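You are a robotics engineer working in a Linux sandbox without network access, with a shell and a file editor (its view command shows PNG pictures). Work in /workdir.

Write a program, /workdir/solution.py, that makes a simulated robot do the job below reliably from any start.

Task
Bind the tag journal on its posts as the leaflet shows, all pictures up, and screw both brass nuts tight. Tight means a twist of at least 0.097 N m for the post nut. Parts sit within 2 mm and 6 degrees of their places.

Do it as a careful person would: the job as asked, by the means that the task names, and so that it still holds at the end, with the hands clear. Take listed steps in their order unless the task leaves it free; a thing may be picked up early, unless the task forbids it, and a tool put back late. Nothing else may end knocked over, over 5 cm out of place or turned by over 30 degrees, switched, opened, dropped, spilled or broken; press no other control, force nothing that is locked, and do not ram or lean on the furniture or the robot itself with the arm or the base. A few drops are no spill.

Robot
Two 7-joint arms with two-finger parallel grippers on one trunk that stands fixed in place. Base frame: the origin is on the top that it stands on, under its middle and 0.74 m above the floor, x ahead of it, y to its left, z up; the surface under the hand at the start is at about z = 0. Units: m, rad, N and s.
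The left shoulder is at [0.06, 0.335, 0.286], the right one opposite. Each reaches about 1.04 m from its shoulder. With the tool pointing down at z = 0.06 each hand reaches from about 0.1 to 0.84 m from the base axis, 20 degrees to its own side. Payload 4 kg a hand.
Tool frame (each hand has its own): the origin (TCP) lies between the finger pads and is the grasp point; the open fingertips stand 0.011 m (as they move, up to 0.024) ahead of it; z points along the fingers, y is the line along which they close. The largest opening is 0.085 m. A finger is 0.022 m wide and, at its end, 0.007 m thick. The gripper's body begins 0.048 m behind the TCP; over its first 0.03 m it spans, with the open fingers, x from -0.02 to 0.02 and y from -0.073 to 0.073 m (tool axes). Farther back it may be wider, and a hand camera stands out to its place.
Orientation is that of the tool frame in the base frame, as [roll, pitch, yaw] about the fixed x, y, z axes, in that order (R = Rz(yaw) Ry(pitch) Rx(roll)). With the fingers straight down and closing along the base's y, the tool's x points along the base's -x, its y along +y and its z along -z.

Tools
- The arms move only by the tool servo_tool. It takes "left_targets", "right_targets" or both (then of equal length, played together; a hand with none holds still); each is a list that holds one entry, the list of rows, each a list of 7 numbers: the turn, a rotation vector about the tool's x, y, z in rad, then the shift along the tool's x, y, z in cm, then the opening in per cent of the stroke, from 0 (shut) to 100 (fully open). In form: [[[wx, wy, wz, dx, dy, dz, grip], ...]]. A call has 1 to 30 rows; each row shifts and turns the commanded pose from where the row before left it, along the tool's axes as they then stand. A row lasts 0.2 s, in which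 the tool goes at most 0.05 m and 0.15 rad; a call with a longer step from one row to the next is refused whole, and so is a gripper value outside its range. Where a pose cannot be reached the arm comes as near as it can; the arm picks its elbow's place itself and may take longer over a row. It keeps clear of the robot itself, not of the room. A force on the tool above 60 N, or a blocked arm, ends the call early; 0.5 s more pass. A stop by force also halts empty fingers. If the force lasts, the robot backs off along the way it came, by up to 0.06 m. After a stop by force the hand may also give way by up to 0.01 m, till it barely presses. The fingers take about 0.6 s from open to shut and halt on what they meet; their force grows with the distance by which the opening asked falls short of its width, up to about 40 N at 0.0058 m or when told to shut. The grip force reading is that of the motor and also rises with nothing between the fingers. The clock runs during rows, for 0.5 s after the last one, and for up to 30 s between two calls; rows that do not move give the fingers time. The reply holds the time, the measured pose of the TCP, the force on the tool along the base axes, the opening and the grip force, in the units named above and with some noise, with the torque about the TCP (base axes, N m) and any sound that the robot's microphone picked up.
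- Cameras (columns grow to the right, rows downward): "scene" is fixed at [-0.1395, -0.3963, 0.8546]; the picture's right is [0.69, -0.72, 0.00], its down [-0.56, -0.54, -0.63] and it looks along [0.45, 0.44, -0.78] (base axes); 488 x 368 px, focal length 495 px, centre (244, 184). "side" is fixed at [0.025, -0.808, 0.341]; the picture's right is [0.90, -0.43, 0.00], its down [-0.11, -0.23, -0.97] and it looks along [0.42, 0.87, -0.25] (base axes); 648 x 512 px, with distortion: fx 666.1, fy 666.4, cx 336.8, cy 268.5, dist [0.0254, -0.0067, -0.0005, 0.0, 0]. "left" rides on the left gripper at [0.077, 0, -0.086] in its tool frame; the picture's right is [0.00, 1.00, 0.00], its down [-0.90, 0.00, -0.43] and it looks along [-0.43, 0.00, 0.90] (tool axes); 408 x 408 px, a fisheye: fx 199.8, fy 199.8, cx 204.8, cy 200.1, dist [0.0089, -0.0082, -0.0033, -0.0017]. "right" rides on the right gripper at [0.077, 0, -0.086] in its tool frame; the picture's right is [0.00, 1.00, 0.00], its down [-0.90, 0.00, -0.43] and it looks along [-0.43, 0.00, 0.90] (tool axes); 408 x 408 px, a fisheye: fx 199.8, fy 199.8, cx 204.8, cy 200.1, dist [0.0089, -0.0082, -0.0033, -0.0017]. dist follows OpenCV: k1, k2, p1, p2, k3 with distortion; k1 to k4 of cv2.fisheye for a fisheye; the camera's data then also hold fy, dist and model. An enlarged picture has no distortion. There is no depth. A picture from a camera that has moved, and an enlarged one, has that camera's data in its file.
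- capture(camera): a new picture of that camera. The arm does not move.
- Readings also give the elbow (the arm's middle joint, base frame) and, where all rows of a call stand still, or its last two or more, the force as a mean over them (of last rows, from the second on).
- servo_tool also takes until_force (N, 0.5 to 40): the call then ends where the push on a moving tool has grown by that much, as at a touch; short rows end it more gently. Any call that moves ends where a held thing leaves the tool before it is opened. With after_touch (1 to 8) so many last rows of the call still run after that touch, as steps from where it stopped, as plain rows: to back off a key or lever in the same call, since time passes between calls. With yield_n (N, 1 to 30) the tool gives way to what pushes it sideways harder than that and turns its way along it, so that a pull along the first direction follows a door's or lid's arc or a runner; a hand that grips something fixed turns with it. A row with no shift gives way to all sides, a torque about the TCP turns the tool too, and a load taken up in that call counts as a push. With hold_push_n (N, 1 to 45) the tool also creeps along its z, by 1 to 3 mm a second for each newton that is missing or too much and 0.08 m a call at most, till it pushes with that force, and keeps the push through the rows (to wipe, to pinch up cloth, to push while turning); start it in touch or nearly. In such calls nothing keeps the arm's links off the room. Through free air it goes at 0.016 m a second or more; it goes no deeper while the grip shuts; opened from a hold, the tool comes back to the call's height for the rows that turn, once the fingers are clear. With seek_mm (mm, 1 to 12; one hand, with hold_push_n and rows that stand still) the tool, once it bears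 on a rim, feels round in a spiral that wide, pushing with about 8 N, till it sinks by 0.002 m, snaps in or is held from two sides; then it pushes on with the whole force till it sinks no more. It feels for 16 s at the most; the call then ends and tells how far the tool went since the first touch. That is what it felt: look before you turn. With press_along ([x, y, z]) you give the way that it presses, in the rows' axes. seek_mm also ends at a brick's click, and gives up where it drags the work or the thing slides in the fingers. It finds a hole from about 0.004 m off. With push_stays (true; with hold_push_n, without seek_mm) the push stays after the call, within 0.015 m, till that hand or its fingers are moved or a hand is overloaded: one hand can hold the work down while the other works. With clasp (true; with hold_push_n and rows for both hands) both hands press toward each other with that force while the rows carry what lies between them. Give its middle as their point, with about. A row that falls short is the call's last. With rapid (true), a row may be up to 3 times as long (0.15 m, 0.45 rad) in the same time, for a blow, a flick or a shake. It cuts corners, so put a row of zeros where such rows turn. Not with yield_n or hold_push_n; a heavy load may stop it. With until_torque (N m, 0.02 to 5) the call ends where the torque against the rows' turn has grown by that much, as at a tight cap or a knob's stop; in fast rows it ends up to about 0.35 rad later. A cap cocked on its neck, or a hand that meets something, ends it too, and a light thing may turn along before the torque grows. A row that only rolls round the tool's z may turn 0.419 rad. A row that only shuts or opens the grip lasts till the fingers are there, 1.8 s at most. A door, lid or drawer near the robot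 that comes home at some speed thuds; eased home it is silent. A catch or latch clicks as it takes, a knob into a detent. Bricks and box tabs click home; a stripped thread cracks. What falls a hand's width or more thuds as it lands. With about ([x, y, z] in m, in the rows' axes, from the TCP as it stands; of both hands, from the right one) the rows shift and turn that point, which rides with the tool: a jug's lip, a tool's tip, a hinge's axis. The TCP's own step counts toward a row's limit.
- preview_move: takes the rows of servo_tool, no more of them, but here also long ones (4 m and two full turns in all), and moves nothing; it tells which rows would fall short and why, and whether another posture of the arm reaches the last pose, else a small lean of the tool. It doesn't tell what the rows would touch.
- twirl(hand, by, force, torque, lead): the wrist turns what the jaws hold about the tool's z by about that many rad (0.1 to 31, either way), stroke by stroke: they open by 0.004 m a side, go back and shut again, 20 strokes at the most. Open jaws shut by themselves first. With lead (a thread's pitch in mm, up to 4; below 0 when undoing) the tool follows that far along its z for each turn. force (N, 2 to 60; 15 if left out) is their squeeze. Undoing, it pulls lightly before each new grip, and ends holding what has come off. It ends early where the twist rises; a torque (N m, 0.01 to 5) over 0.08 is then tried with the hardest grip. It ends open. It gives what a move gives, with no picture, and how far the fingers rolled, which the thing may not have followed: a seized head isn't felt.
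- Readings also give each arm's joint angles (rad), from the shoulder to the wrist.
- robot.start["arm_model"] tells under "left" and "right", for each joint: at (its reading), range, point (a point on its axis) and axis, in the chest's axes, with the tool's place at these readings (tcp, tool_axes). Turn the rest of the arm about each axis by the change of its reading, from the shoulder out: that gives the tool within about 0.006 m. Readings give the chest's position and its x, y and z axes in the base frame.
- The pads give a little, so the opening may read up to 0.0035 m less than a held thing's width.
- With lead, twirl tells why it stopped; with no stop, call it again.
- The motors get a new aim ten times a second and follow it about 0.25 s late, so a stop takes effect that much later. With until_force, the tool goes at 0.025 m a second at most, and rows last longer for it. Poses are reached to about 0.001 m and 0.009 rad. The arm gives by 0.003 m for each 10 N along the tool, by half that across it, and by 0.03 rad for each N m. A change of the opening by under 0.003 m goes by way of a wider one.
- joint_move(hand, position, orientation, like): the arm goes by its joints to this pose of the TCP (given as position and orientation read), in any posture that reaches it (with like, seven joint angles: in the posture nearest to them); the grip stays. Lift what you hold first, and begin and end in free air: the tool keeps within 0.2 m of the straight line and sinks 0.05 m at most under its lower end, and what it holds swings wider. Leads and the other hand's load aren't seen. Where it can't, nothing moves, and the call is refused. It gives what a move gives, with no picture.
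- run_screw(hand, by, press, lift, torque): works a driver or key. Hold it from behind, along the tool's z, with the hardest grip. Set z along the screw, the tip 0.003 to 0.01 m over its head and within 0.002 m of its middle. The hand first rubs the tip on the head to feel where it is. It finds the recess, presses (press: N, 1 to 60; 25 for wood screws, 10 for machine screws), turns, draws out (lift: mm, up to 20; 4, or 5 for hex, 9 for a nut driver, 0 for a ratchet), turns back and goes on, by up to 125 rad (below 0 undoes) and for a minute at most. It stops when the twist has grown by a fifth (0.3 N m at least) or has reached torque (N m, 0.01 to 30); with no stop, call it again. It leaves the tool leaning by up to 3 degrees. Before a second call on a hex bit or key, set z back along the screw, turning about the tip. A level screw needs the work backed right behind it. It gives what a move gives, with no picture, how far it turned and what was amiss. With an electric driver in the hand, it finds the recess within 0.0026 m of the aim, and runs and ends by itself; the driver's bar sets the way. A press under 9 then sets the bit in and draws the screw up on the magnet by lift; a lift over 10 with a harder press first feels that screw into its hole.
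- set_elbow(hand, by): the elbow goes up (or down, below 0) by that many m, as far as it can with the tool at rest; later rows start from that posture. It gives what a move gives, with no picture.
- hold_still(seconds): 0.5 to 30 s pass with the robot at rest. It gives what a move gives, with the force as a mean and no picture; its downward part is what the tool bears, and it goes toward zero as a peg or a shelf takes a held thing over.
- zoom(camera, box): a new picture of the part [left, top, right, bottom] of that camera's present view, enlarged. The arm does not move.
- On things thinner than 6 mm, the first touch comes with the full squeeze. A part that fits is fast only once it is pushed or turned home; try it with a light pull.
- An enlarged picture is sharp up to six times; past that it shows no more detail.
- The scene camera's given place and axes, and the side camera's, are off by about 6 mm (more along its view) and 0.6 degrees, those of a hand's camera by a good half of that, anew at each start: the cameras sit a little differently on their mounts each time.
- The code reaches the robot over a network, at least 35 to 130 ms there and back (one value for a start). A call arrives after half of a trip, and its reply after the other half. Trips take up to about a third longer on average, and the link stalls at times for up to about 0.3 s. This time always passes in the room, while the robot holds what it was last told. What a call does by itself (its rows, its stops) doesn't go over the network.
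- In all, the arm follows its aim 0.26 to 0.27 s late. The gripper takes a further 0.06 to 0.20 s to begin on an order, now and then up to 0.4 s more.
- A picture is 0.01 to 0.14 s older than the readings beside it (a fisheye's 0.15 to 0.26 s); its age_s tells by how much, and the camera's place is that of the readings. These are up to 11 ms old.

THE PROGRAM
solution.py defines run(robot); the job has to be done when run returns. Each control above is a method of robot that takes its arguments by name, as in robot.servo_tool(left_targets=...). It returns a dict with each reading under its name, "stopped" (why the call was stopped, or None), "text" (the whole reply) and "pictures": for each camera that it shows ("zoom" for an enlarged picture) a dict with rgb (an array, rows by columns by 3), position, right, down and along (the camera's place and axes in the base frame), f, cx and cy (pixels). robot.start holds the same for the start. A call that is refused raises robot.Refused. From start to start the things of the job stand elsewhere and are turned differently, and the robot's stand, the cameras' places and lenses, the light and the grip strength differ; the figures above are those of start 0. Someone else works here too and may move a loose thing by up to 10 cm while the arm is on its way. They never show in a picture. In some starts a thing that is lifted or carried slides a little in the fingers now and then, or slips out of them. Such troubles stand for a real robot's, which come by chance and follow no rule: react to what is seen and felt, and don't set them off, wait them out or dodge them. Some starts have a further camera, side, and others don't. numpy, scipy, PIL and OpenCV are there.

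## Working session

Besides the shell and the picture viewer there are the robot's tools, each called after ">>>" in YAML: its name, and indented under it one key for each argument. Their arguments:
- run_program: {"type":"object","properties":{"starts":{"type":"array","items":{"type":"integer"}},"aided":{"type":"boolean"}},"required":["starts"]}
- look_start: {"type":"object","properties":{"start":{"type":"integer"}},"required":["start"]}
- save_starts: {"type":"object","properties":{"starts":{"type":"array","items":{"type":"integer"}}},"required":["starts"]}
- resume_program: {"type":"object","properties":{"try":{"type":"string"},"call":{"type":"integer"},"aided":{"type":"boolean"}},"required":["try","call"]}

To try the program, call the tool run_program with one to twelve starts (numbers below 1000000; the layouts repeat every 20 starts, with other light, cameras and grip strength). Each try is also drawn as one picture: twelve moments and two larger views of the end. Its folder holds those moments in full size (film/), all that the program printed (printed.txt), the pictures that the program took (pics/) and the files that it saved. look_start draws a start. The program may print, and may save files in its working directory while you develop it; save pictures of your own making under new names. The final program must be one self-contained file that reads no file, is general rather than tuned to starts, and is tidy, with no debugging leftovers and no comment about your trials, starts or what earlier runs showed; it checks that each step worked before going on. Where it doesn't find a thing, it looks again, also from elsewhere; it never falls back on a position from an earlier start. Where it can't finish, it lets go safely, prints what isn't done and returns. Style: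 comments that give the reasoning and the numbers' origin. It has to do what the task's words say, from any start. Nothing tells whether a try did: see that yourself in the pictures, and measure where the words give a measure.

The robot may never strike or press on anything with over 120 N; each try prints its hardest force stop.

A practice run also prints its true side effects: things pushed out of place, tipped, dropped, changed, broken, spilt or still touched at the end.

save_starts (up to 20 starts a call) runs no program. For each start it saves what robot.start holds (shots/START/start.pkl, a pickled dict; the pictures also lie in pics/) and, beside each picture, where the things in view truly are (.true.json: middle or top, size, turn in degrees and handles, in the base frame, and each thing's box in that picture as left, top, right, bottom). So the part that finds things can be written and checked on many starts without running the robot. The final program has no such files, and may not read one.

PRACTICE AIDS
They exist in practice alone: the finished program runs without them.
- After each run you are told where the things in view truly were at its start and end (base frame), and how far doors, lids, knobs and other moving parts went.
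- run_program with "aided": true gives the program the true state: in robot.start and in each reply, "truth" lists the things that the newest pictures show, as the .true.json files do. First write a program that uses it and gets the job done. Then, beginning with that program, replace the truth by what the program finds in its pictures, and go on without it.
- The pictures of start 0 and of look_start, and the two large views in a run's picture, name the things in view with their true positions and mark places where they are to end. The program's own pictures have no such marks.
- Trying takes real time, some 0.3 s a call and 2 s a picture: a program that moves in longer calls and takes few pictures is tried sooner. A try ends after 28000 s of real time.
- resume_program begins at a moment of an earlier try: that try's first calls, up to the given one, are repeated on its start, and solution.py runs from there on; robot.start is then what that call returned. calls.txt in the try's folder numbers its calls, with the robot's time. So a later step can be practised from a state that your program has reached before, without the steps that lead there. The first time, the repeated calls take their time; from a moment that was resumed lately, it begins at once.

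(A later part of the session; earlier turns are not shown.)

```bash
cd /workdir/dev && cat src/f_bench.py src/g_stack.py
```

```text
# ----------------------------------------------------------------------------- the bench

LOOKOUTS = {"left": (0.52, 0.30), "right": (0.10, -0.16, -0.42)}    # y; 0.3 m shows from each
# Heading, lean, and where the cover lies ahead of and beside the tool's axis. Turning the
# hand shows where the camera sits; shifting it shows how the camera is turned.
CALIBRATION_LOOKS = [(1.57, 0, 0.06, -0.06), (1.57, 0, 0.06, 0.06), (1.57, -0.25, 0.035, 0),
                     (0.8, 0.2, 0.035, 0), (0, 0, 0.01, 0), (0, 0, 0.1, 0), (-0.5, -0.2, 0.035, 0)]


class Bench:
    """The two arms and what they have seen of the table."""

    def __init__(self, robot):
        self.arms = [Arm(robot, "right"), Arm(robot, "left")]
        self.views = [View(arm.lens, arm) for arm in self.arms]
        self.emptied = []            # places where the views show something that has gone
        self.rests = []              # (part, pose) of places that parts were taken from
        self.jig = self.leaflet = None
        self.stack = [ENDPAPER]      # what lies in the jig, from the bottom up

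    def use(self, arm):
        for other in self.arms:
            if other is not arm:
                other.park()
        return arm

    def let_go(self):
        """After a trouble: put back whatever a hand still holds, and lift the hands."""
        for arm in self.arms:
            if arm.picked_at is not None and arm.gap > 2 * MM:
                arm.set_down(arm.picked_at)
                arm.release()
            arm.picked_at = None
            if arm.aim[2, 3] < TRAVEL_HEIGHT - 0.01:
                arm.move(raised(arm.aim))

    def top(self, arm, count=None):
        """The pose of the stack's top face, or of the face of its lowest so many parts."""
        return shifted(arm.jig, UP * sum(part.thickness for part in self.stack[:count]))

    def shift_posts(self, was, now):
        change = levelled(now) @ inverse(was)
        change[2, 3] = 0
        for arm in self.arms:
            arm.jig = change @ arm.jig
        self.jig = self.arms[0].jig

    def follow_posts(self, arm):
        """The cover has play in the jig and the jig can slide: see where the topmost page
        or cover now lies (a strip is too short to give the turn)."""
        count = 1 + max(k for k, part in enumerate(self.stack) if not part.is_strip)
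        marker, was = replace(self.stack[count - 1], hidden=0.012), self.top(arm, count)
        now = locate([arm.look_at(marker, was, 0.015)], marker, was, ON_THE_STACK, STACK_MOVED)
        if now is not None:
            self.shift_posts(was, now)
        return now is not None

    def check_jig(self, arm):
        """Make sure, with a thing in the hand over it, that nobody has moved the jig."""
        plate = shifted(arm.jig, -UP * 3 * MM)
        pose, score = match_colour([arm.look_at(JIG, plate, 0.012)], pattern_of(JIG, 4 * MM), plate,
                                   np.array(STACK_MOVED))
        if score < 0.25 or distance(pose, plate) > 0.01:
            raise Trouble("the jig is not where it was")

    def find_stack(self):
        """After a trouble and a new survey: go over the stack and place the posts anew."""
        arm = self.use(self.arms[0])
        for _, seen in self.sightings(pattern_of(JIG, 4 * MM),
                                      yaw_of(self.jig) + np.arange(-1.4, 1.41, 0.07))[:1]:
            if np.linalg.norm((seen - self.jig)[:2, 3]) > 0.015:
                self.shift_posts(self.jig, seen)
        arm.opening = 100.0
        arm.travel(raised(frame(apply(arm.jig, [0.02, 0, 0]), hand_axes(np.pi / 2 * np.sign(self.jig[1, 0])))))
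        return arm

    def get_ready(self, again):
        if not again:
            for arm in self.arms:    # up and back from the leaflet, which is 0.265 m high
                arm.move(frame([0.36, arm.aim[1, 3], 0.36], arm.aim[:3, :3]), 0.04)
            for arm in sorted(self.arms, key=lambda arm: -arm.side * arm.aim[1, 3]):
                arm.park()
        if not all(self.find_posts(arm) for arm in self.arms):
            raise Trouble("the jig and its posts were not found")
        self.jig = self.arms[0].jig
        for arm in self.arms:        # the leaflet's foot is at least 0.07 m beyond this
            arm.lane = (0.2, apply(self.jig, JIG.middle)[0] + 0.12)
        self.survey()

    def find_posts(self, arm):
        """Look at the back cover from several sides, to place it and calibrate the camera."""
        seen = self.sightings(pattern_of(JIG, 4 * MM), np.arange(0, np.pi, np.pi / 36))
        if not seen:
            return False
        guess = shifted(seen[0][1], UP * (BACK_COVER_TOP - PART_TOP))
        views = []
        for heading, lean, ahead, aside in CALIBRATION_LOOKS:
            axes = hand_axes(-arm.side * heading, lean)
            pose = arm.within_reach(frame(apply(guess, JIG.middle) - axes @ [ahead, aside, 0.1], axes))
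            if arm.reaches(pose):
                self.use(arm).travel(pose)
                views.append(arm.zoom(apply(guess, ENDPAPER.corners(0.018))))
        arm.mount = np.zeros(6)
        if len(views) < 3 or calibrate(arm, views, guess) < 0.7:
            return False
        # The endpaper looks the same from both ends; the posts stand at one of them.
        ends = [arm.jig, arm.jig @ frame(2 * JIG.middle, turn("z", np.pi))]
        shafts = np.array([[0, y * POST_SPACING, z * POST_HEIGHT] for y in (-0.5, 0.5)
                           for z in (0.1, 0.3, 0.5, 0.7, 0.9)])
        brass = [np.mean([sample(view.share("brass"), view.project(apply(end, shafts))) for view in views])
                 for end in ends]
        arm.jig = ends[int(np.argmax(brass))]
        return max(brass) > 2 * min(brass) + 0.1

    def survey(self, attempt=0):
        """New pictures of the whole table from above; each attempt looks from elsewhere."""
        self.views, self.emptied = [], []
        aside = (0.0, 0.05, -0.05)[attempt % 3]
        for arm in sorted(self.arms, key=lambda arm: arm.parked):
            arm.opening = 100.0      # wide open, the fingers hide least
            for y in np.array(LOOKOUTS[arm.name]) + aside:
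                self.use(arm).travel(frame([arm.lane[1] - abs(aside), y, 0.25], hand_axes(0.0)))
                for span in ((0.06, 0.34), (0.32, 0.60)):
                    self.views.append(arm.zoom([[x, y + side, 0.01] for x in span
                                                for side in (-0.15, 0, 0.15)]))
        if self.jig is not None and self.leaflet is None:
            self.find_leaflet()

    def find_leaflet(self):
        views = self.views + [View(arm.lens, arm) for arm in self.arms]
        seen = [(score, pose, view) for view in views
                for score, pose in spot(view, LEAFLET, np.arange(-0.16, 0.17, 0.04))
                if pose[0, 3] > view.arm.lane[1] + 0.03]
        if seen:
            _, pose, view = max(seen, key=lambda sighting: sighting[0])
            self.leaflet, _ = match_colour([view], LEAFLET, pose,
                                           np.array([6 * MM, 6 * MM] + [1e-4] * 3 + [0.04]), 3 * MM)

    def sightings(self, pattern, yaws):
        """(score, pose) wherever the views from above show this pattern, best first."""
        seen = sorted((sighting for view in self.views for sighting in spot(view, pattern, yaws)),
                      key=lambda sighting: -sighting[0])
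        kept, taken = [], list(self.emptied)
        for score, pose in seen:
            middle = apply(pose, pattern.points.mean(axis=0))
            if all(np.linalg.norm((middle - place)[:2]) > 0.02 for place in taken):
                kept.append((score, pose))
                taken.append(middle)
        return kept

    def free_places(self):
        """Places round which the views from above show 6 cm of bare table, mat or board."""
        places = grid((0.17, 0.6), (-0.53, 0.53), 0.0, 0.002)
        free = np.zeros(places.shape[:2], bool)
        for view in self.views:
            fine = cv2.GaussianBlur(view.colours(), (0, 0), 1.5).astype(np.float32)
            edges = abs(fine - cv2.GaussianBlur(fine, (0, 0), 4)).max(axis=2)
            # The mat's grain gives up to 0.04, the rim of any thing over 0.1.
            bare = (sample(edges, view.project(places)) < 0.05) & view.shows(places)
            free |= cv2.erode(bare.astype(np.uint8), np.ones((31, 31)), borderValue=0) > 0
        return places[::15, ::15][free[::15, ::15]]

    def beside(self, arm, pose):
        """A pose some 5 cm from this one, for a second look."""
        options = [shifted(pose, 0.05 * sign * pose[:3, axis] * [1, 1, 0])
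                   for axis, sign in ((1, 1), (1, -1), (0, -1), (0, 1))]
        return next((option for option in options
                     if arm.reaches(option) and self.clearance(option, STROKE) > 0.015), pose)

    def room(self, points):
        """How far points are from the leaflet, the trunk, the arms' columns and the walls."""
        x, y, z = points.T
        jig_x, jig_y, _ = apply(self.jig, JIG.middle)
        column = 0.047 + 0.2 * np.maximum(z - 0.2, 0)    # it widens into shoulder and upper arm
        distances = [np.hypot(x - SHOULDER[0], abs(y) - SHOULDER[1]) - column,
                     np.hypot(x, y) - 0.045, jig_x + 0.44 - x, jig_y + 0.69 - y,
                     box_distance(points, [-0.1, -0.025, 0], [0.07, 0.025, 0.1])]
        # Until it is found, the leaflet counts as standing all along the back.
        leaflet = frame([jig_x + 0.18, 0, 0]) if self.leaflet is None else self.leaflet
        deep, along, high = apply(inverse(leaflet), points).T
        face = high * np.cos(LEAFLET_SLOPE) - deep * np.sin(LEAFLET_SLOPE)
        beside = abs(along) - LEAFLET_SIZE[1] / 2 if self.leaflet is not None else face
        distances.append(np.max([face, -deep, beside, high - LEAFLET_SIZE[2]], axis=0))
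        return np.min(distances, axis=0)

    def clearance(self, pose, gap):
        """The least room that any piece of the hand has at this pose."""
        fingers = [[x, side * (gap / 2 + 0.003), finger_length(gap) - back, 0.006]
                   for x in (-0.006, 0.006) for side in (1, -1) for back in (0.006, 0.03)]
        balls = np.vstack([HAND_BALLS, fingers])
        centres = apply(pose, balls[:, :3])
        in_jig = apply(inverse(self.jig), centres)
        low, high = JIG.corners(0)[[1, -2]]
        room = np.minimum(self.room(centres), box_distance(in_jig, low, high))
        body = slice(len(HAND_BALLS))    # the fingers are meant to come close to these:
        room[body] = np.min([room[body], centres[body, 2] - BOARD_TOP,
                             box_distance(in_jig[body], [-0.011, -0.03, 0], [0.105, 0.03, 0.05])], axis=0)
        return float((room - balls[:, 3]).min())


# ------------------------------------------------------------------------------ stacking

TIP_BELOW = 2.5 * MM     # the fingertips reach this far under a part, so the pads cover its edge


def grip_width(part):
    """Strips lie with their ends on rails, so they are gripped across, like the pages."""
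    return part.length[1] - part.length[0] if part.is_strip else 2 * part.half_width


def grips(part):
    """Ways to hold a part: (cost, the tool's pose in the part's frame). The fingers close
    next to the holes, where a push from the posts cannot lever the part round."""
    for lean in (0, -0.1, 0.1, -0.2, 0.2, -0.3, 0.3, -0.4, 0.4):
        for heading in (np.pi / 2, -np.pi / 2) if part.is_strip else (0, np.pi):
            axes = hand_axes(heading, lean)
            tip = np.array([0.0 if part.is_strip else 0.005, 0.0,
                            FINGER_HALF_WIDTH * abs(np.sin(lean)) - part.thickness - TIP_BELOW])
            # With the camera over a page's free end, the fingers hide least of the page.
            yield (abs(lean) + 0.05 * (heading == np.pi),
                   frame(tip - axes[:, 2] * finger_length(grip_width(part)), axes))


def seats(bench, arm, part):
    """Where the part belongs; a strip may go on either way round."""
    seat = shifted(bench.top(arm), UP * part.thickness)
    return [seat, seat @ frame(axes=turn("z", np.pi))] if part.is_strip else [seat]


def ways(bench, part, pose, arm, goals):
    """(cost, arm, grip, goal) for each way of taking a part from a pose to one of the goals."""
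    for cost, grip in grips(part):
        room = bench.clearance(pose @ grip, grip_width(part) + 0.012)
        for goal in goals:
            ends = [pose @ grip, goal @ grip]
            if room > -5 * MM and all(arm.reaches(p) and arm.reaches(raised(p)) for p in ends):
                rolls = sum(abs(arm.posture(p)[2]) for p in ends)
                span = max(np.linalg.norm(p[:3, 3] - arm.shoulder) for p in ends)
                yield cost + 0.02 * rolls + 0.3 * span + 40 * max(0.01 - room, 0), arm, grip, goal


def ways_to_posts(bench, part, pose, arms):
    return [way for arm in arms for way in ways(bench, part, pose, arm, seats(bench, arm, part))]


def plan(bench, part, pose, arms):
    """The best arm, grip and goal for a part at this pose. Where no one grip serves both
    there and at the posts, the goal is a free place from which one does."""
    options = ways_to_posts(bench, part, pose, arms)
    if not options:
        stops = [place for other, place in bench.rests if other.length == part.length
                 and ways_to_posts(bench, part, place, bench.arms)]
        options = [way for arm in arms for way in ways(bench, part, pose, arm, stops)]
    if not options:
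        raise Trouble(f"the {part.name} lies out of reach")
    return min(options, key=lambda option: option[0])[1:]


def on_posts(arm, pose):
    return np.linalg.norm((pose - arm.jig)[:2, 3]) < 5 * MM and pose[2, 3] > arm.jig[2, 3]


def find_part(bench, part):
    """Go over to each place where the part was seen, until close looks confirm it. It takes
    two of them, from different sides, to tell how high a thin thing lies."""
    yaws = np.arange(0, np.pi if part.is_strip else 2 * np.pi, np.pi / 24)
    for _, guess in bench.sightings(pattern_of(part, 3 * MM), yaws)[:8]:
        middle = apply(guess, part.middle)
        if bench.room(middle[None])[0] < 5 * MM:
            continue
        try:
            arm, grip, _ = plan(bench, part, guess, bench.arms)
        except Trouble:
            continue
        bench.emptied.append(middle)
        bench.use(arm).opening = (grip_width(part) + 0.012) / STROKE * 100
        arm.travel(bench.beside(arm, raised(guess @ grip)))
        first = arm.look_at(part, guess, 0.03)
        pose = locate([first], part, guess, LYING_FLAT, LYING_ANYHOW)
        if pose is None:
            continue
        arm.move(raised(levelled(pose) @ grip), 0.025)
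        pose = locate([first, arm.look_at(part, pose, 0.008)], part, pose, AS_EXPECTED, SLID)
        if pose is not None:
            return arm, pose
    raise Trouble(f"the {part.name} was not found")


def lower_onto_posts(bench, arm, part, grip, seat):
    """See how the part lies in the fingers, line its holes up with the posts and slide it down."""
    over = shifted(seat, UP * (arm.jig[2, 3] + POST_HEIGHT + 0.014 - seat[2, 3]))
    arm.travel(over @ grip)
    bench.check_jig(arm)
    for _ in range(2):
        held = arm.pose @ inverse(grip)
        held = locate([arm.look_at(part, held, 0.012)], part, held, AS_EXPECTED, SLID)
        if held is None or not arm.holds(grip_width(part)):
            raise Trouble(f"the {part.name} is not seen in the fingers")
        grip = inverse(held) @ arm.pose
        arm.move(over @ grip)
        # The fingertips may meet the stack first; from there the part slides down by itself.
        tips = [[x, 0, finger_length(arm.gap)] for x in (-FINGER_HALF_WIDTH, FINGER_HALF_WIDTH)]
        under = max(-apply(grip, tips)[:, 2].min() - part.thickness, 0)
        # A hole can catch on a post's tip, or on the shoulder where its thread ends. Swaying
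        # pushes the post to one side of the hole, and on the way back passes through the middle.
        for attempt in range(6):
            arm.feel(shifted(arm.aim, UP * ((seat @ grip - arm.aim)[2, 3] - MM)), 3)
            if not arm.holds(grip_width(part)):
                raise Trouble(f"the {part.name} left the fingers")
            if (arm.pose - seat @ grip)[2, 3] < under + 2.5 * MM:
                return
            arm.wiggle(seat[:3, :3] @ turn("z", 1.2 * attempt) @ [(1.8 + attempt / 4) * MM, 0, 0])
        arm.move(over @ grip)
    raise Trouble(f"the {part.name} did not go on the posts")


def lies_on_stack(bench, arm, part):
    """See whether the part lies in its place, and if so count it to the stack."""
    seat = seats(bench, arm, part)[0]
    marker = part if part.is_strip else replace(part, hidden=0.012)
    pose = locate([arm.look_at(marker, seat, 0.012)], marker, seat, ON_THE_STACK, STACK_MOVED)
    if pose is None or abs(yaw_of(inverse(seat) @ pose)) > 0.15:
        return False
    bench.stack.append(part)
    return True


def stack_part(bench, part, again):
    if again:
        arm = bench.find_stack()
        done = lies_on_stack(bench, arm, part)
        bench.follow_posts(arm)
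        if done:
            return
    for _ in range(2):
        arm, pose = find_part(bench, part)
        arm, grip, goal = plan(bench, part, pose, [arm])
        arm.travel(raised(pose @ grip))
        arm.pick_up(pose @ grip, grip_width(part))
        if not on_posts(arm, pose):
            bench.rests.append((part, pose))
        if on_posts(arm, goal):
            lower_onto_posts(bench, arm, part, grip, goal)
            arm.release()
            if lies_on_stack(bench, arm, part):
                bench.follow_posts(arm)
                return
            break
        arm.set_down(goal @ grip)
        arm.release()
        bench.survey()
    raise Trouble(f"the {part.name} does not lie on the stack")
```

```bash
cd /workdir/dev && cat src/c_view.py src/d_shape.py src/e_nut.py
```

```text
# ------------------------------------------------------------------------------ pictures

# Colours as log(red / green), log(blue / green) and log(green), each less the table's:
# so taken they hardly change with the light or the camera. Medians over sample pictures.
COLOURS = {
    "table": (0.0, 0.0, -0.1), "mat": (-0.03, 0.07, -0.5), "board": (0.14, -0.28, -0.2),
    "paper": (0.055, -0.13, 0.0), "walnut": (0.19, -0.10, -0.85), "black": (0.04, -0.01, -1.2),
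    "pink": (0.32, 0.05, -0.28), "yellow": (0.12, -0.54, -0.2), "blue": (-0.20, 0.17, -0.26),
    "orange": (0.37, -0.43, -0.36), "green": (-0.27, -0.15, -0.65),
    "leather": (0.50, -0.40, -0.75), "sage": (-0.12, -0.07, -0.35)}
COLOUR_SPREAD = np.array([0.04, 0.05, 0.22])    # shadows change the last one most
SHEEN = 0.1    # the lamp's gleam adds white to a colour, about this share of the table's


def to_pixels(lens, points):
    """Project points given in the camera's axes; pixel (0, 0) is centred on (0, 0)."""
    x, y, z = np.moveaxis(points, -1, 0)
    if lens.get("model") == "fisheye":
        radius = np.hypot(x, y) + 1e-12
        angle = np.arctan2(radius, z)
        scale = angle * np.polyval([*lens["dist"][::-1], 1], angle ** 2) / radius
    else:
        scale = 1 / np.maximum(z, 1e-6)
    return np.stack([x * scale * lens["f"] + lens["cx"] - 0.5,
                     y * scale * lens.get("fy", lens["f"]) + lens["cy"] - 0.5], axis=-1)


def sample(image, pixels):
    pixels = pixels.astype(np.float32)
    rows = pixels.reshape(-1, pixels.shape[-2], 2)
    values = cv2.remap(image, rows, None, cv2.INTER_LINEAR, borderMode=cv2.BORDER_REPLICATE)
    return values.reshape(pixels.shape[:-1] + image.shape[2:])


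def log_colour(rgb):
    red, green, blue = np.moveaxis(np.log(rgb + 1), -1, 0)
    return np.stack([red - green, blue - green, green], axis=-1)


def grid(x_range, y_range, z, cell):
    x, y = np.meshgrid(np.arange(*x_range, cell), np.arange(*y_range, cell))
    return np.stack([x, y, np.full_like(x, z)], axis=-1)


class View:
    """A picture from a hand camera, with the place it was taken from."""

    def __init__(self, picture, arm):
        self.lens, self.arm = picture, arm
        self.rgb = picture["rgb"].astype(np.float32)
        axes = np.column_stack([picture["right"], picture["down"], picture["along"]])
        self.given = frame(picture["position"], Rotation.from_matrix(axes).as_matrix())
        self.tool = self.given @ inverse(CAMERA)
        self.gap = arm.gap
        self.shares = None

    @property
    def camera(self):
        return nudged(self.given, self.arm.mount)

    def project(self, points):
        return to_pixels(self.lens, apply(inverse(self.camera), points))

    def pixel_size(self, point):
        return float(np.linalg.norm(point - self.given[:3, 3]) / self.lens["f"])

    def shows(self, points, margin=0.7 * MM):
        """Which points are in the picture and not behind the hand's own body or fingers."""
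        pixels = self.project(points)
        seen = ((pixels > 2) & (pixels < np.array(self.rgb.shape[1::-1]) - 3)).all(axis=-1)
        sight = apply(inverse(self.camera), points)
        seen &= sight[..., 2] > 0.53 * np.linalg.norm(sight, axis=-1)    # the lens's circle
        eye = apply(inverse(self.tool), self.camera[:3, 3])
        rays = apply(inverse(self.tool), points) - eye + 1e-9
        inner, tip = self.gap / 2 - margin, finger_length(self.gap) + margin
        wide = FINGER_HALF_WIDTH + margin
        blocks = [((-0.04, -0.08, -0.2), (0.021, 0.08, -0.047))]
        for side in (1, -1):
            blocks.append(((-wide, side * inner, -0.06), (wide, side * (self.gap / 2 + 0.011), tip)))
            blocks.append(((-0.02, side * (inner + 0.006), -0.06), (0.02, side * 0.08, tip - 0.036)))
        for low, high in blocks:
            a, b = (low - eye) / rays, (high - eye) / rays
            enter, leave = np.minimum(a, b).max(axis=-1), np.maximum(a, b).min(axis=-1)
            seen &= (enter > leave) | (enter > 1) | (leave < 0)
        return seen

    def colours(self):
        return log_colour(cv2.GaussianBlur(self.rgb, (0, 0), 0.7)) - self.arm.white

    def share(self, names):
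        """For each pixel, how surely it has one of these colours and none of the others (0 to 1)."""
        if self.shares is None:
            colours = self.colours()
            weights = {key: colour_likeness(colours, mean) for key, mean in COLOURS.items()}
            total = sum(weights.values())
            self.shares = {key: w / total for key, w in weights.items()}
            # Brass has every brightness, but always far less blue than the boards.
            self.shares["brass"] = np.clip((-colours[..., 1] - 0.35) / 0.3, 0, 1)
        return sum(self.shares[name] for name in names.split()).astype(np.float32)


def colour_likeness(colours, mean):
    """A long-tailed bell round a known colour, drawn out the way that a gleam changes it."""
    rgb = np.exp(np.array([mean[0], 0, mean[1]]) + mean[2])
    gleam = log_colour(255 * (rgb + SHEEN)) - log_colour(255 * rgb)
    whiten = np.linalg.cholesky(np.linalg.inv(np.diag(COLOUR_SPREAD ** 2) + np.outer(gleam, gleam)))
    return (1 + (((colours - mean) @ whiten) ** 2).sum(axis=-1) / 4) ** -4


def table_colour(view):
    """Most of what a camera sees from above is the grey table: the commonest light tint."""
    points = grid((0.1, 0.6), (-0.6, 0.6), 0.0, 0.005)
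    rgb = sample(view.rgb, view.project(points))[view.shows(points)]
    colours = log_colour(rgb[rgb.max(axis=1) < 250])
    colours = colours[colours[:, 2] > np.median(colours[:, 2]) - 0.2]
    grey = colours[colours[:, 1] > np.percentile(colours[:, 1], 80) - 0.1]
    return np.r_[np.median(grey[:, :2], axis=0), np.percentile(grey[:, 2], 70)]


# ----------------------------------------------------------------- shapes and their poses

POST_SPACING, POST_HEIGHT = 0.037, 0.040
HOLE_RADIUS = 0.003


@dataclass(frozen=True)
class Part:
    """A flat part, as measured in close-ups. Its origin is on its top face, midway between
    the holes; x runs from there to the free end, y from hole to hole."""
    name: str
    colour: str
    length: tuple           # from and to, along x
    half_width: float
    thickness: float
    picture: tuple = None   # a light patch in the colour: x from and to, half its width
    line: tuple = None      # a printed frame: x from and to, half its width, 1 if it is dark
    hidden: float = -1.0    # up to this x its edges do not show

    @property
    def is_strip(self):
        return self.length[1] < 0.01

    @property
    def middle(self):
        return np.array([sum(self.length) / 2, 0.0, 0.0])

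    def corners(self, margin):
        return np.array([[x, y, z] for x in (self.length[0] - margin, self.length[1] + margin)
                         for y in (-self.half_width - margin, self.half_width + margin)
                         for z in (0, -self.thickness)])


def page(colour):
    return Part(colour + " page block", colour, (-0.007, 0.0992), 0.027, 0.004,
                (0.065, 0.089, 0.014), (0.0101, 0.0951, 0.0235, 1))


SPACER = Part("spacer strip", "black", (-0.007, 0.007), 0.027, 0.003)
LEATHER = Part("leather strip", "leather", (-0.007, 0.007), 0.027, 0.003)
FRONT_COVER = Part("front cover", "green", (-0.011, 0.103), 0.029, 0.003,
                   (0.036, 0.074, 0.012), (0.0131, 0.0969, 0.024, -1))
# The jig shows as a walnut plate round the back cover; both share the parts' origin.
JIG = Part("binding jig", "walnut", (-0.038, 0.130), 0.057, 0.029, (-0.014, 0.106, 0.032))
ENDPAPER = Part("endpaper", "paper table board", (-0.007, 0.099), 0.025, 0.0)
BACK_COVER_TOP, BOARD_TOP, PART_TOP = 0.029, 0.008, 0.019    # parts lie on low rests
# Steps 2 to 11 of the leaflet; step 1, the back cover, lies ready in the jig.
STEPS = [page("pink"), SPACER, page("yellow"), SPACER, page("blue"), SPACER, page("orange"),
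         SPACER, FRONT_COVER, LEATHER]
# How far a part may be from where it is expected: three shifts and three turns.
LYING_FLAT = [8 * MM, 8 * MM, 6 * MM, 0.01, 0.01, 0.1]
LYING_ANYHOW = [0.015, 0.015, 0.015, 0.2, 0.15, 0.15]
AS_EXPECTED = [2 * MM] * 3 + [0.03] * 3
SLID = [6 * MM] * 3 + [0.15] * 3
ON_THE_STACK = [3 * MM, 3 * MM, 0.3 * MM, 0.001, 0.001, 0.04]
STACK_MOVED = [0.012, 0.012, 0.3 * MM, 0.001, 0.001, 0.1]


def sides(x_from, x_to, half_width, inset, spacing):
    """Points along a rectangle short of its corners, each followed by its outward normal."""
    xs = np.linspace(x_from + inset, x_to - inset, int((x_to - x_from) / spacing))
    ys = np.linspace(inset - half_width, half_width - inset, int(2 * half_width / spacing))
    return np.array([[x, s * half_width, 0, 0, s, 0] for s in (-1, 1) for x in xs]
                    + [[x, y, 0, s, 0, 0] for x, s in ((x_from, -1), (x_to, 1)) for y in ys])


def circle(radius, count):
    angles = np.arange(count) * 2 * np.pi / count
    out = np.column_stack([np.cos(angles), np.sin(angles), np.zeros(count)])
    return np.hstack([radius * out, out])


@dataclass
class Pattern:
    """Points of a thing that have a colour, and points close by that do not."""
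    colour: str
    inside: np.ndarray
    outside: np.ndarray

    def __post_init__(self):
        self.points = np.vstack([self.inside, self.outside])
        self.weights = np.r_[np.full(len(self.inside), 1 / len(self.inside)),
                             np.full(len(self.outside), -1 / len(self.outside))]


def pattern_of(part, margin):
    """Points this far to either side of the part's outline, and in its picture."""
    outline = sides(*part.length, part.half_width, margin, (2.5 if part.is_strip else 4) * MM)
    outside = outline[:, :3] + margin * outline[:, 3:]
    if part.picture:
        x_from, x_to, half = part.picture
        patch = grid((x_from + margin, x_to - margin / 2), (margin - half, half - margin / 2),
                     0.0, (x_to - x_from) / 6)
        outside = np.vstack([outside, patch.reshape(-1, 3)])
    return Pattern(part.colour, outline[:, :3] - margin * outline[:, 3:], outside)


def on_leaflet(places):
    """Places (y from its middle and height, in mm) on the leaflet's sloping face."""
    return np.array([[z / np.tan(LEAFLET_SLOPE), y, z] for y, z in places]) * MM


# The leaflet is known by the four green books in its bottom row, each with a light oval.
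LEAFLET_SLOPE, LEAFLET_SIZE = np.radians(55), np.array([0.193, 0.42, 0.265])
LEAFLET = Pattern(
    "green sage",
    on_leaflet([(y, z) for y in (-186, -116) for z in (24, 39, 54)]
               + [(-62, 62), (1, 47), (57, 42), (97, 38), (138, 42), (177, 38)]),
    on_leaflet([(-151, 39), (-31, 54), (78, 41), (158, 41), (-92, 40)]
               + [(y, z) for y in (-155, 57, 97, 145) for z in (12, 68)]))


def spot(view, pattern, yaws):
    """Where in a picture from above a thing may lie flat: (score, pose) for each place."""
    cell = 0.002
    middle = pattern.points.mean(axis=0)
    places = view.camera[:3, 3] * [1, 1, 0] + grid((-0.42, 0.3), (-0.36, 0.36),
                                                   middle[2] or PART_TOP, cell)
    share = sample(view.share(pattern.colour), view.project(places)) * view.shows(places, 4 * MM)
    size = int(np.linalg.norm(pattern.points - middle, axis=1).max() / cell) + 1
    best, best_yaw = np.zeros_like(share), np.zeros_like(share)
    for yaw in yaws if share.max() > 0.5 else []:
        kernel = np.zeros((2 * size + 1, 2 * size + 1), np.float32)
        cells = np.round((pattern.points - middle) @ turn("z", yaw).T / cell).astype(int) + size
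        np.add.at(kernel, (cells[:, 1], cells[:, 0]), pattern.weights)
        score = cv2.filter2D(share, -1, kernel, borderType=cv2.BORDER_CONSTANT)
        best_yaw[score > best] = yaw
        best = np.maximum(best, score)
    found = []
    while best.max() > 0.25 and len(found) < 12:
        row, column = np.unravel_index(best.argmax(), best.shape)
        pose = frame(places[row, column], turn("z", best_yaw[row, column])) @ frame(-middle)
        found.append((float(best.max()), pose))
        cv2.circle(best, (int(column), int(row)), size, 0, -1)
    return found


def match_colour(views, pattern, guess, spread, blur=MM):
    """The pose near a guess at which a pattern best parts its colour from the rest, and its
    score. Poses are drawn at random, each round about the best of the round before."""
    shares = [cv2.GaussianBlur(view.share(pattern.colour), (0, 0),
                               max(blur / view.pixel_size(guess[:3, 3]), 0.5)) for view in views]
    random = np.random.default_rng(0)
    mean, scatter = np.zeros(6), np.diag(np.square(spread))
    for _ in range(8):
        tried = random.multivariate_normal(mean, scatter, 1200)
        turns = Rotation.from_rotvec(tried[:, 3:]).as_matrix()
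        placed = apply(guess, pattern.points @ turns.transpose(0, 2, 1) + tried[:, None, :3])
        scores = np.zeros(len(tried))
        for view, share in zip(views, shares):
            seen = view.shows(apply(nudged(guess, mean), pattern.points))
            if seen.mean() < 0.3:
                return guess, 0.0
            scores += (sample(share, view.project(placed[:, seen])) @ pattern.weights[seen]
                       / seen.mean() / len(views))
        best = tried[np.argsort(0.01 * ((tried / spread) ** 2).sum(axis=1) - scores)[:50]]
        mean, scatter = best.mean(axis=0), 1.5 * np.cov(best.T)
    return nudged(guess, mean), float(scores.max())


def contours(part, eye):
    """The part's edges as seen from eye (in its frame): rows of a point, the normal that
    leaves the part's colour, and a kind (0 a step, 1 a dark line, -1 a light line)."""
    outline = sides(*part.length, part.half_width, 2.5 * MM, (1.2 if part.is_strip else 3) * MM)
    if part.thickness == 0:
        return np.column_stack([outline, np.zeros(len(outline))])
    holes = np.vstack([circle(HOLE_RADIUS, 24) * [1, 1, 1, -1, -1, -1] + [0, y, 0, 0, 0, 0]
                       for y in (-POST_SPACING / 2, POST_SPACING / 2)])
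    outline_wall, hole_wall = (((eye - rim[:, :3]) * rim[:, 3:]).sum(axis=1) > 0
                               for rim in (outline, holes))
    if part.is_strip:
        # A strip's walls are as dark as its top, so where one shows its foot is the edge;
        # in a hole only that much of the foot counts as the near rim leaves in sight.
        outline[outline_wall, 2] = holes[hole_wall, 2] = -part.thickness
        sight = (eye - holes[:, :3]) / eye[2] * part.thickness * np.where(hole_wall, 1, -1)[:, None]
        through = np.linalg.norm((sight - HOLE_RADIUS * holes[:, 3:])[:, :2], axis=1) < HOLE_RADIUS
        steps = np.vstack([outline, holes[through]])
        return np.column_stack([steps, np.zeros(len(steps))])
    steps = np.vstack([outline[~outline_wall], holes])
    steps = steps[steps[:, 0] > part.hidden]
    line = sides(*part.line[:3], 5 * MM, 3 * MM)
    return np.vstack([np.column_stack([steps, np.zeros(len(steps))]),
                      np.column_stack([line, np.full(len(line), part.line[3])])])


def find_edges(view, pose, model, reach):
    """Search across each contour point in sight, this far, for the edge in the picture.
    Gives the points in sight, the pixels found, the normals there, and which were found."""
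    model = model[view.shows(apply(pose, model[:, :3]))]
    points, kinds = model[:, :3], model[:, 6:]
    if len(points) < 12:
        raise Trouble("too little of the thing is in sight")
    at = view.project(apply(pose, points))
    along = view.project(apply(pose, points + 1e-4 * np.cross(UP, model[:, 3:6]))) - at
    along /= np.linalg.norm(along, axis=1, keepdims=True)
    across = along[:, ::-1] * [1, -1]
    outward = view.project(apply(pose, points + 1e-4 * model[:, 3:6])) - at
    across *= np.sign((across * outward).sum(axis=1, keepdims=True))
    pixel = view.pixel_size(apply(pose, points.mean(axis=0)))
    span = max(reach / pixel, 1.5)
    steps = np.arange(-span - 5, span + 5, 0.25)
    lines = at[:, None] + steps[:, None] * across[:, None]
    profiles = sum(sample(view.rgb, lines + k * along[:, None]) for k in (-1, 0, 1)) / 3
    # A step is where the colour leaves the part's own fastest.
    own = np.median(sample(view.rgb, view.project(apply(pose, points - 1.5 * MM * model[:, 3:6]))),
                    axis=0)
    leaving = gaussian_filter1d(np.linalg.norm(profiles - own, axis=2), 4, order=1) * 4
    ridge = gaussian_filter1d(profiles.mean(axis=2), 6, order=2, truncate=6) * 32
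    response = np.where(kinds == 0, leaving, ridge * kinds)
    peaks = (response >= np.roll(response, 1, axis=1)) & (response > np.roll(response, -1, axis=1))
    merit = response * peaks * (abs(steps) <= span) * np.exp(-(steps / span) ** 2)
    best = np.clip(merit.argmax(axis=1), 1, len(steps) - 2)
    before, top, after = (response[np.arange(len(at)), best + k] for k in (-1, 0, 1))
    offset = steps[best] + np.clip((before - after) / (before - 2 * top + after - 1e-9), -1, 1) / 8
    return points, at + offset[:, None] * across, across, merit.max(axis=1) > 0.8


def edge_errors(view, pose, edges):
    points, pixels, across, found = edges
    return ((view.project(apply(pose, points)) - pixels) * across).sum(axis=1)[found]


def fit_edges(views, part, guess, prior, spread):
    """Refine a pose on the part's edges; also gives the share of them that lie as they
    should, in the view that agrees least."""
    pose = guess
    pixels = [view.pixel_size(guess[:3, 3]) for view in views]
    for reach in (2.5 * MM, 1.5 * MM, 0.8 * MM, 0.5 * MM):
        edges = [find_edges(view, pose, contours(part, apply(inverse(pose), view.camera[:3, 3])), reach)
                 for view in views]

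        def errors(change):
            trial = nudged(pose, change)
            drift = np.r_[apply(inverse(prior), trial[:3, 3]), turn_between(prior, trial)]
            return np.concatenate([edge_errors(view, trial, found) for view, found in zip(views, edges)]
                                  + [drift / spread])

        change = least_squares(errors, np.zeros(6), loss="cauchy", x_scale=MM,
                               f_scale=max(reach / max(pixels) / 4, 0.5), max_nfev=25).x
        pose = nudged(pose, change)
    return pose, min((abs(edge_errors(view, pose, found)) < max(0.25 * MM / pixel, 0.7)).sum()
                     / len(found[0]) for view, found, pixel in zip(views, edges, pixels))


def locate(views, part, guess, *spreads):
    """The part's pose near a guess, or None. A spread tells how far off each of its six
    freedoms may be; they are tried in turn until most of the part's edges are in place."""
    best, least = None, 0.4      # shadows and other shapes stay under these two limits
    for spread in map(np.array, spreads):
        if part.is_strip:
            spread[4] = 0.005    # whatever it lies on or between keeps it level across
        rough, score = match_colour(views, pattern_of(part, 2 * MM), guess, spread)
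        if score > 0.42:
            pose, agreement = fit_edges(views, part, rough, guess, spread)
            if agreement > least:
                best, least = pose, agreement + 0.1
            if agreement > 0.7:
                break
    return best


def calibrate(arm, views, guess):
    """Fit the camera's mount and the level back cover's pose together, on the sharp border
    of the endpaper as seen from several sides. Returns the share of edges that agree."""
    model = contours(ENDPAPER, UP)
    # The mount is stated to be off by some 3 mm and 0.006 rad, an arm's heights by under 1 mm.
    expected = np.array([3 * MM] * 3 + [0.006] * 3 + [1, 1, 0.5 * MM, 1, 0.5])

    def cover(values):
        return nudged(guess, np.r_[values[6:9], 0, 0, values[9]])

    def errors(values, edges):
        arm.mount = values[:6]
        # Blur lets the light paper look a little larger: values[10], in pixels.
        return np.concatenate([edge_errors(view, cover(values), found) + values[10]
                               for view, found in zip(views, edges)] + [values / expected / 2])

    values, edges = np.r_[arm.mount, np.zeros(5)], []
    for view in views:
        # The first search for edges needs each picture's own rough pose of the paper.
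        rough, _ = match_colour([view], pattern_of(ENDPAPER, 2 * MM), guess,
                                np.array([8 * MM] * 3 + [0.01, 0.01, 0.07]))
        edges.append(find_edges(view, rough, model, 2.5 * MM))
    for reach, scale in ((1.5 * MM, 2.0), (0.8 * MM, 0.7), (0.6 * MM, 0.4), (0.6 * MM, 0.4)):
        values = least_squares(errors, values, args=(edges,), loss="cauchy", f_scale=scale,
                               x_scale=np.minimum(expected, 0.01)).x
        arm.mount = values[:6]
        edges = [find_edges(view, cover(values), model, reach) for view in views]
    arm.jig = cover(values)
    return float((abs(errors(values, edges)) < 0.7).sum() / sum(len(e[0]) for e in edges))


# A nut's pose is that of its knurled wall, z along its axis toward the dome.
NUT_WIDTH, NUT_WALL, BORE_RADIUS = 0.0148, 0.0113, 0.0032    # fitted to close-ups
NUT = Pattern("brass", circle(5.5 * MM, 12)[:, :3], circle(13 * MM, 24)[:, :3])
NUT_RINGS = np.vstack([circle(radius, 72)[:, :3] + UP * height for radius, height in (
    (NUT_WIDTH / 2, -NUT_WALL / 2), (NUT_WIDTH / 2, NUT_WALL / 2), (0.0055, 0.0069), (0.0025, 0.0074))])
SIDES = circle(1, 144)[:, :2]    # directions in a picture


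def nut_extent(view, pose):
    """How far a nut reaches toward each side; together these limits make up its outline."""
    return (view.project(apply(pose, NUT_RINGS)) @ SIDES.T).max(axis=0)


def seen_outline(view, pose, reach):
    """The pixels where the brass ends, searched this far round the outline of a nut at that
    pose, wherever the fingers leave it in sight."""
    rays, centre, rings = SIDES[::3], view.project(pose[:3, 3]), apply(pose, NUT_RINGS)
    radii = ((nut_extent(view, pose) - SIDES @ centre) / np.maximum(rays @ SIDES.T, 1e-6)).min(axis=1)
    outline = centre + radii[:, None] * rays
    span = reach / view.pixel_size(pose[:3, 3])
    steps = np.arange(-span - 6, span + 6, 0.25)
    blue = sample(view.colours()[..., 1].astype(np.float32),
                  outline[:, None] + steps[:, None] * rays[:, None])
    rise = gaussian_filter1d(blue, 5, order=1) * (abs(steps) <= span)
    nearest = np.linalg.norm(outline[:, None] - view.project(rings), axis=2).argmin(axis=1)
    return (outline + steps[rise.argmax(axis=1), None] * rays)[view.shows(rings[nearest])]


def fit_nut(views, guess, spread):
    """Refine a nut's pose on its outline; also gives the share of the outline that agrees.
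    A seventh unknown takes up the 0.1 mm by which blur makes it look larger or smaller."""
    values, spread = np.zeros(7), np.r_[spread, 0.1 * MM]

    def errors(values, outlines):
        pose = nudged(guess, values)
        gaps = [(outline @ SIDES.T - nut_extent(view, pose)).max(axis=1) * view.pixel_size(pose[:3, 3])
                for view, outline in zip(views, outlines)]
        return np.r_[(np.concatenate(gaps) + values[6]) / (0.15 * MM), values / spread]

    for reach in (3 * MM, 2 * MM, 1.2 * MM, 1.2 * MM):
        outlines = [seen_outline(view, nudged(guess, values), reach) for view in views]
        values = least_squares(errors, values, args=(outlines,), loss="cauchy", f_scale=reach / MM,
                               bounds=(-2.5 * spread, 2.5 * spread), x_scale=spread, max_nfev=25).x
    gaps = errors(values, outlines)[:-7]
    return nudged(guess, values), (abs(gaps) < 2).sum() / max(len(gaps), 12)


def bore_contrast(view, pose):
    """How much deeper the colour of the nut's upper face is just within the rim of a bore
    than just outside it. Light comes back from a bore only after several bounces on brass."""
    inner, outer = (log_colour(sample(view.rgb, view.project(apply(
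        pose, circle(BORE_RADIUS + side * 0.8 * MM, 36)[:, :3] + UP * NUT_WALL / 2))))
                    for side in (-1, 1))
    return float(np.median((inner - outer) @ [1, -1, 0]))


def locate_nut(views, guess):
    """A nut near a guess: its pose and the quarter turns that bring its dome up, or None."""
    for spread in (8 * MM, 25 * MM):
        rough, score = match_colour(views, NUT, frame(guess), np.array([spread] * 3 + [1e-4] * 3))
        if score < 0.5:
            continue
        pose, agreement = fit_nut(views, rough, [5 * MM] * 3 + [1e-4] * 3)
        # A bore gives a contrast over 0.7, the dome's gleams under 0.05.
        quarters = 2 if np.mean([bore_contrast(view, pose) for view in views]) > 0.35 else 0
        for heading in np.arange(0, 2 * np.pi, np.pi / 4) if agreement < 0.8 else []:
            on_its_side = frame(rough[:3, 3], turn("z", heading) @ turn("y", np.pi / 2))
            fit = fit_nut(views, on_its_side, [5 * MM] * 3 + [0.3, 1e-4, 1e-4])
            if fit[1] > agreement:
                (pose, agreement), quarters = fit, 1
        if agreement > 0.6:
            return pose, quarters
    return None
```

```bash
cd /workdir/runs && for s in 0 15 19 22 24 28 31 34; do echo "== $s"; grep -n -E "^Trouble|^--|^The|^Not" 030_start$s/debug.txt | awk '{printf "%s | ", $0} END {print ""}' | sed 's/ page block//g; s/spacer strip/sp/g' | cut -c1-1500; done
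```

```text
== 0
4:-- pink False 130.8 | 16:-- sp False 176.0 | 56:-- yellow False 286.7 | 73:-- sp False 302.0 | 90:-- blue False 410.8 | 106:-- sp False 421.4 | 128:-- orange False 421.4 | 140:-- sp False 421.4 | 144:Trouble (step 9, the sp): the sp was not found | 146:-- sp True 623.2 | 182:-- front cover False 643.0 | 196:-- leather strip False 643.0 | 242:Trouble (screw on the first nut): a nut did not come down tight on the stack | 252:Trouble (screw on the second nut): no loose nut was found | 258:Trouble (screw on the second nut): no loose nut was found | 281:Trouble (screw on the second nut): a nut did not come down tight on the stack | 297:The journal is bound and both nuts are tight. | 
== 15
5:-- pink False 135.6 | 17:-- sp False 182.7 | 54:-- yellow False 193.8 | 70:-- sp False 193.8 | 86:-- blue False 193.8 | 100:-- sp False 193.8 | 132:-- orange False 529.7 | 146:-- sp False 543.3 | 163:-- front cover False 641.7 | 175:-- leather strip False 655.9 | 206:Trouble (screw on the first nut): a nut did not come down tight on the stack | 238:Trouble (screw on the second nut): a nut did not come down tight on the stack | 254:The journal is bound and both nuts are tight. | 
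== 19
4:-- pink False 124.7 | 18:-- sp False 171.4 | 42:-- yellow False 238.6 | 56:-- sp False 255.4 | 71:-- blue False 355.2 | 99:-- sp False 440.6 | 113:-- orange False 543.4 | 127:-- sp False 557.0 | 140:-- front cover False 643.8 | 154:-- leather strip False 689.7 | 185:Trouble (screw on the first nut): a nut did not come down tight on the stack | 230:Trouble (screw on the second nut): a nut did not come down tight on the stack | 245:The journal is bound and both nuts are tight. | 
== 22
5:-- pink False 134.5 | 17:-- sp False 180.4 | 50:-- yellow False 281.3 | 62:-- sp False 296.3 | 78:-- blue False 388.4 | 90:-- sp False 400.2 | 109:-- orange False 400.2 | 128:-- sp False 400.2 | 141:-- front cover False 400.2 | 157:-- leather strip False 400.2 | 187:Trouble (screw on the first nut): a nut did not come down tight on the stack | 212:Trouble (screw on the second nut): a nut did not come down tight on the stack | 229:The journal is bound and both nuts are tight. | 
== 24
4:-- pink False 133.3 | 16:-- sp False 177.7 | 59:Trouble (step 3, the sp): the sp did not go on the posts | 64:-- sp True 356.0 | 84:-- yellow False 417.0 | 99:-- sp False 429.0 | 116:-- blue False 429.0 | 129:-- sp False 579.1 | 145:-- orange False 589.1 | 159:-- sp False 589.1 | 176:-- front cover False 589.1 | 188:-- leather strip False 589.1 | 233:Trouble (screw on the first nut): a nut did not come down tight on the stack | 267:Trouble (screw on the second nut): a nut did not come down tight on the stack | 283:The journal is bound and both nuts are tight. | 
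== 28
5:-- pink False 132.4 | 21:-- sp False 190.9 | 65:Trouble (step 3, the sp): the sp did not go on the posts | 69:-- sp True 338.0 | 118:Trouble (step 3, the sp): the sp did not go on the posts | 123:-- sp True 504.3 | 173:Trouble (step 3, the sp): the sp did not go on the posts | 177:-- sp True 670.9 | 216:-- yellow False 780.5 | 230:-- sp False 793.8 | 245:-- blue False 793.8 | 262:-- sp False 953.7 | 309:Trouble (step 7, the sp): the sp did not go on the posts | 314:-- sp True 1102.4 | 354:-- orange False 1216.5 | 368:-- sp False 1227.6 | 415:Trouble (step 9, the sp): the sp did not go on the posts | 420:-- sp True 1440.7 | 458:-- front cover False 1462.5 | 470:-- leather strip False 1462.5 | 516:Trouble (screw on the first nut): a nut did not come down tight on the stack | 525:Trouble (screw on the second nut): no loose nut was found | 530:Trouble (screw on the second nut): no loose nut was found | 564:Trouble (screw on the second nut): a nut did not come down tight on the stack | 583:The journal is bound and both nuts are tight. | 
== 31
9:-- pink False 140.8 | 26:-- sp False 200.7 | 51:-- yellow False 212.3 | 68:-- sp False 212.3 | 101:-- blue False 212.3 | 116:-- sp False 212.3 | 119:Trouble (step 7, the sp): the sp was not found | 123:-- sp True 504.9 | 146:-- orange False 533.2 | 160:-- sp False 533.2 | 194:-- front cover False 533.2 | 208:-- leather strip False 533.2 | 239:Trouble (screw on the first nut): a nut did not come down tight on the stack | 266:Trouble (screw on the second nut): a nut did not come down tight on the stack | 285:The journal is bound and both nuts are tight. | 
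== 34
5:-- pink False 123.7 | 17:-- sp False 132.9 | 30:-- yellow False 132.9 | 44:-- sp False 132.9 | 60:-- blue False 132.9 | 80:-- sp False 132.9 | 93:-- orange False 132.9 | 109:-- sp False 132.9 | 141:-- front cover False 132.9 | 148:Trouble (step 10, the front cover): the left arm stopped: stopped in row 11 (left hand): the held thing left the tool; the commanded pose is now the measured one | 152:-- front cover True 593.1 | 166:-- leather strip False 620.0 | 212:Trouble (screw on the first nut): a nut did not come down tight on the stack | 241:Trouble (screw on the second nut): a nut did not come down tight on the stack | 256:The journal is bound and both nuts are tight. | 
```

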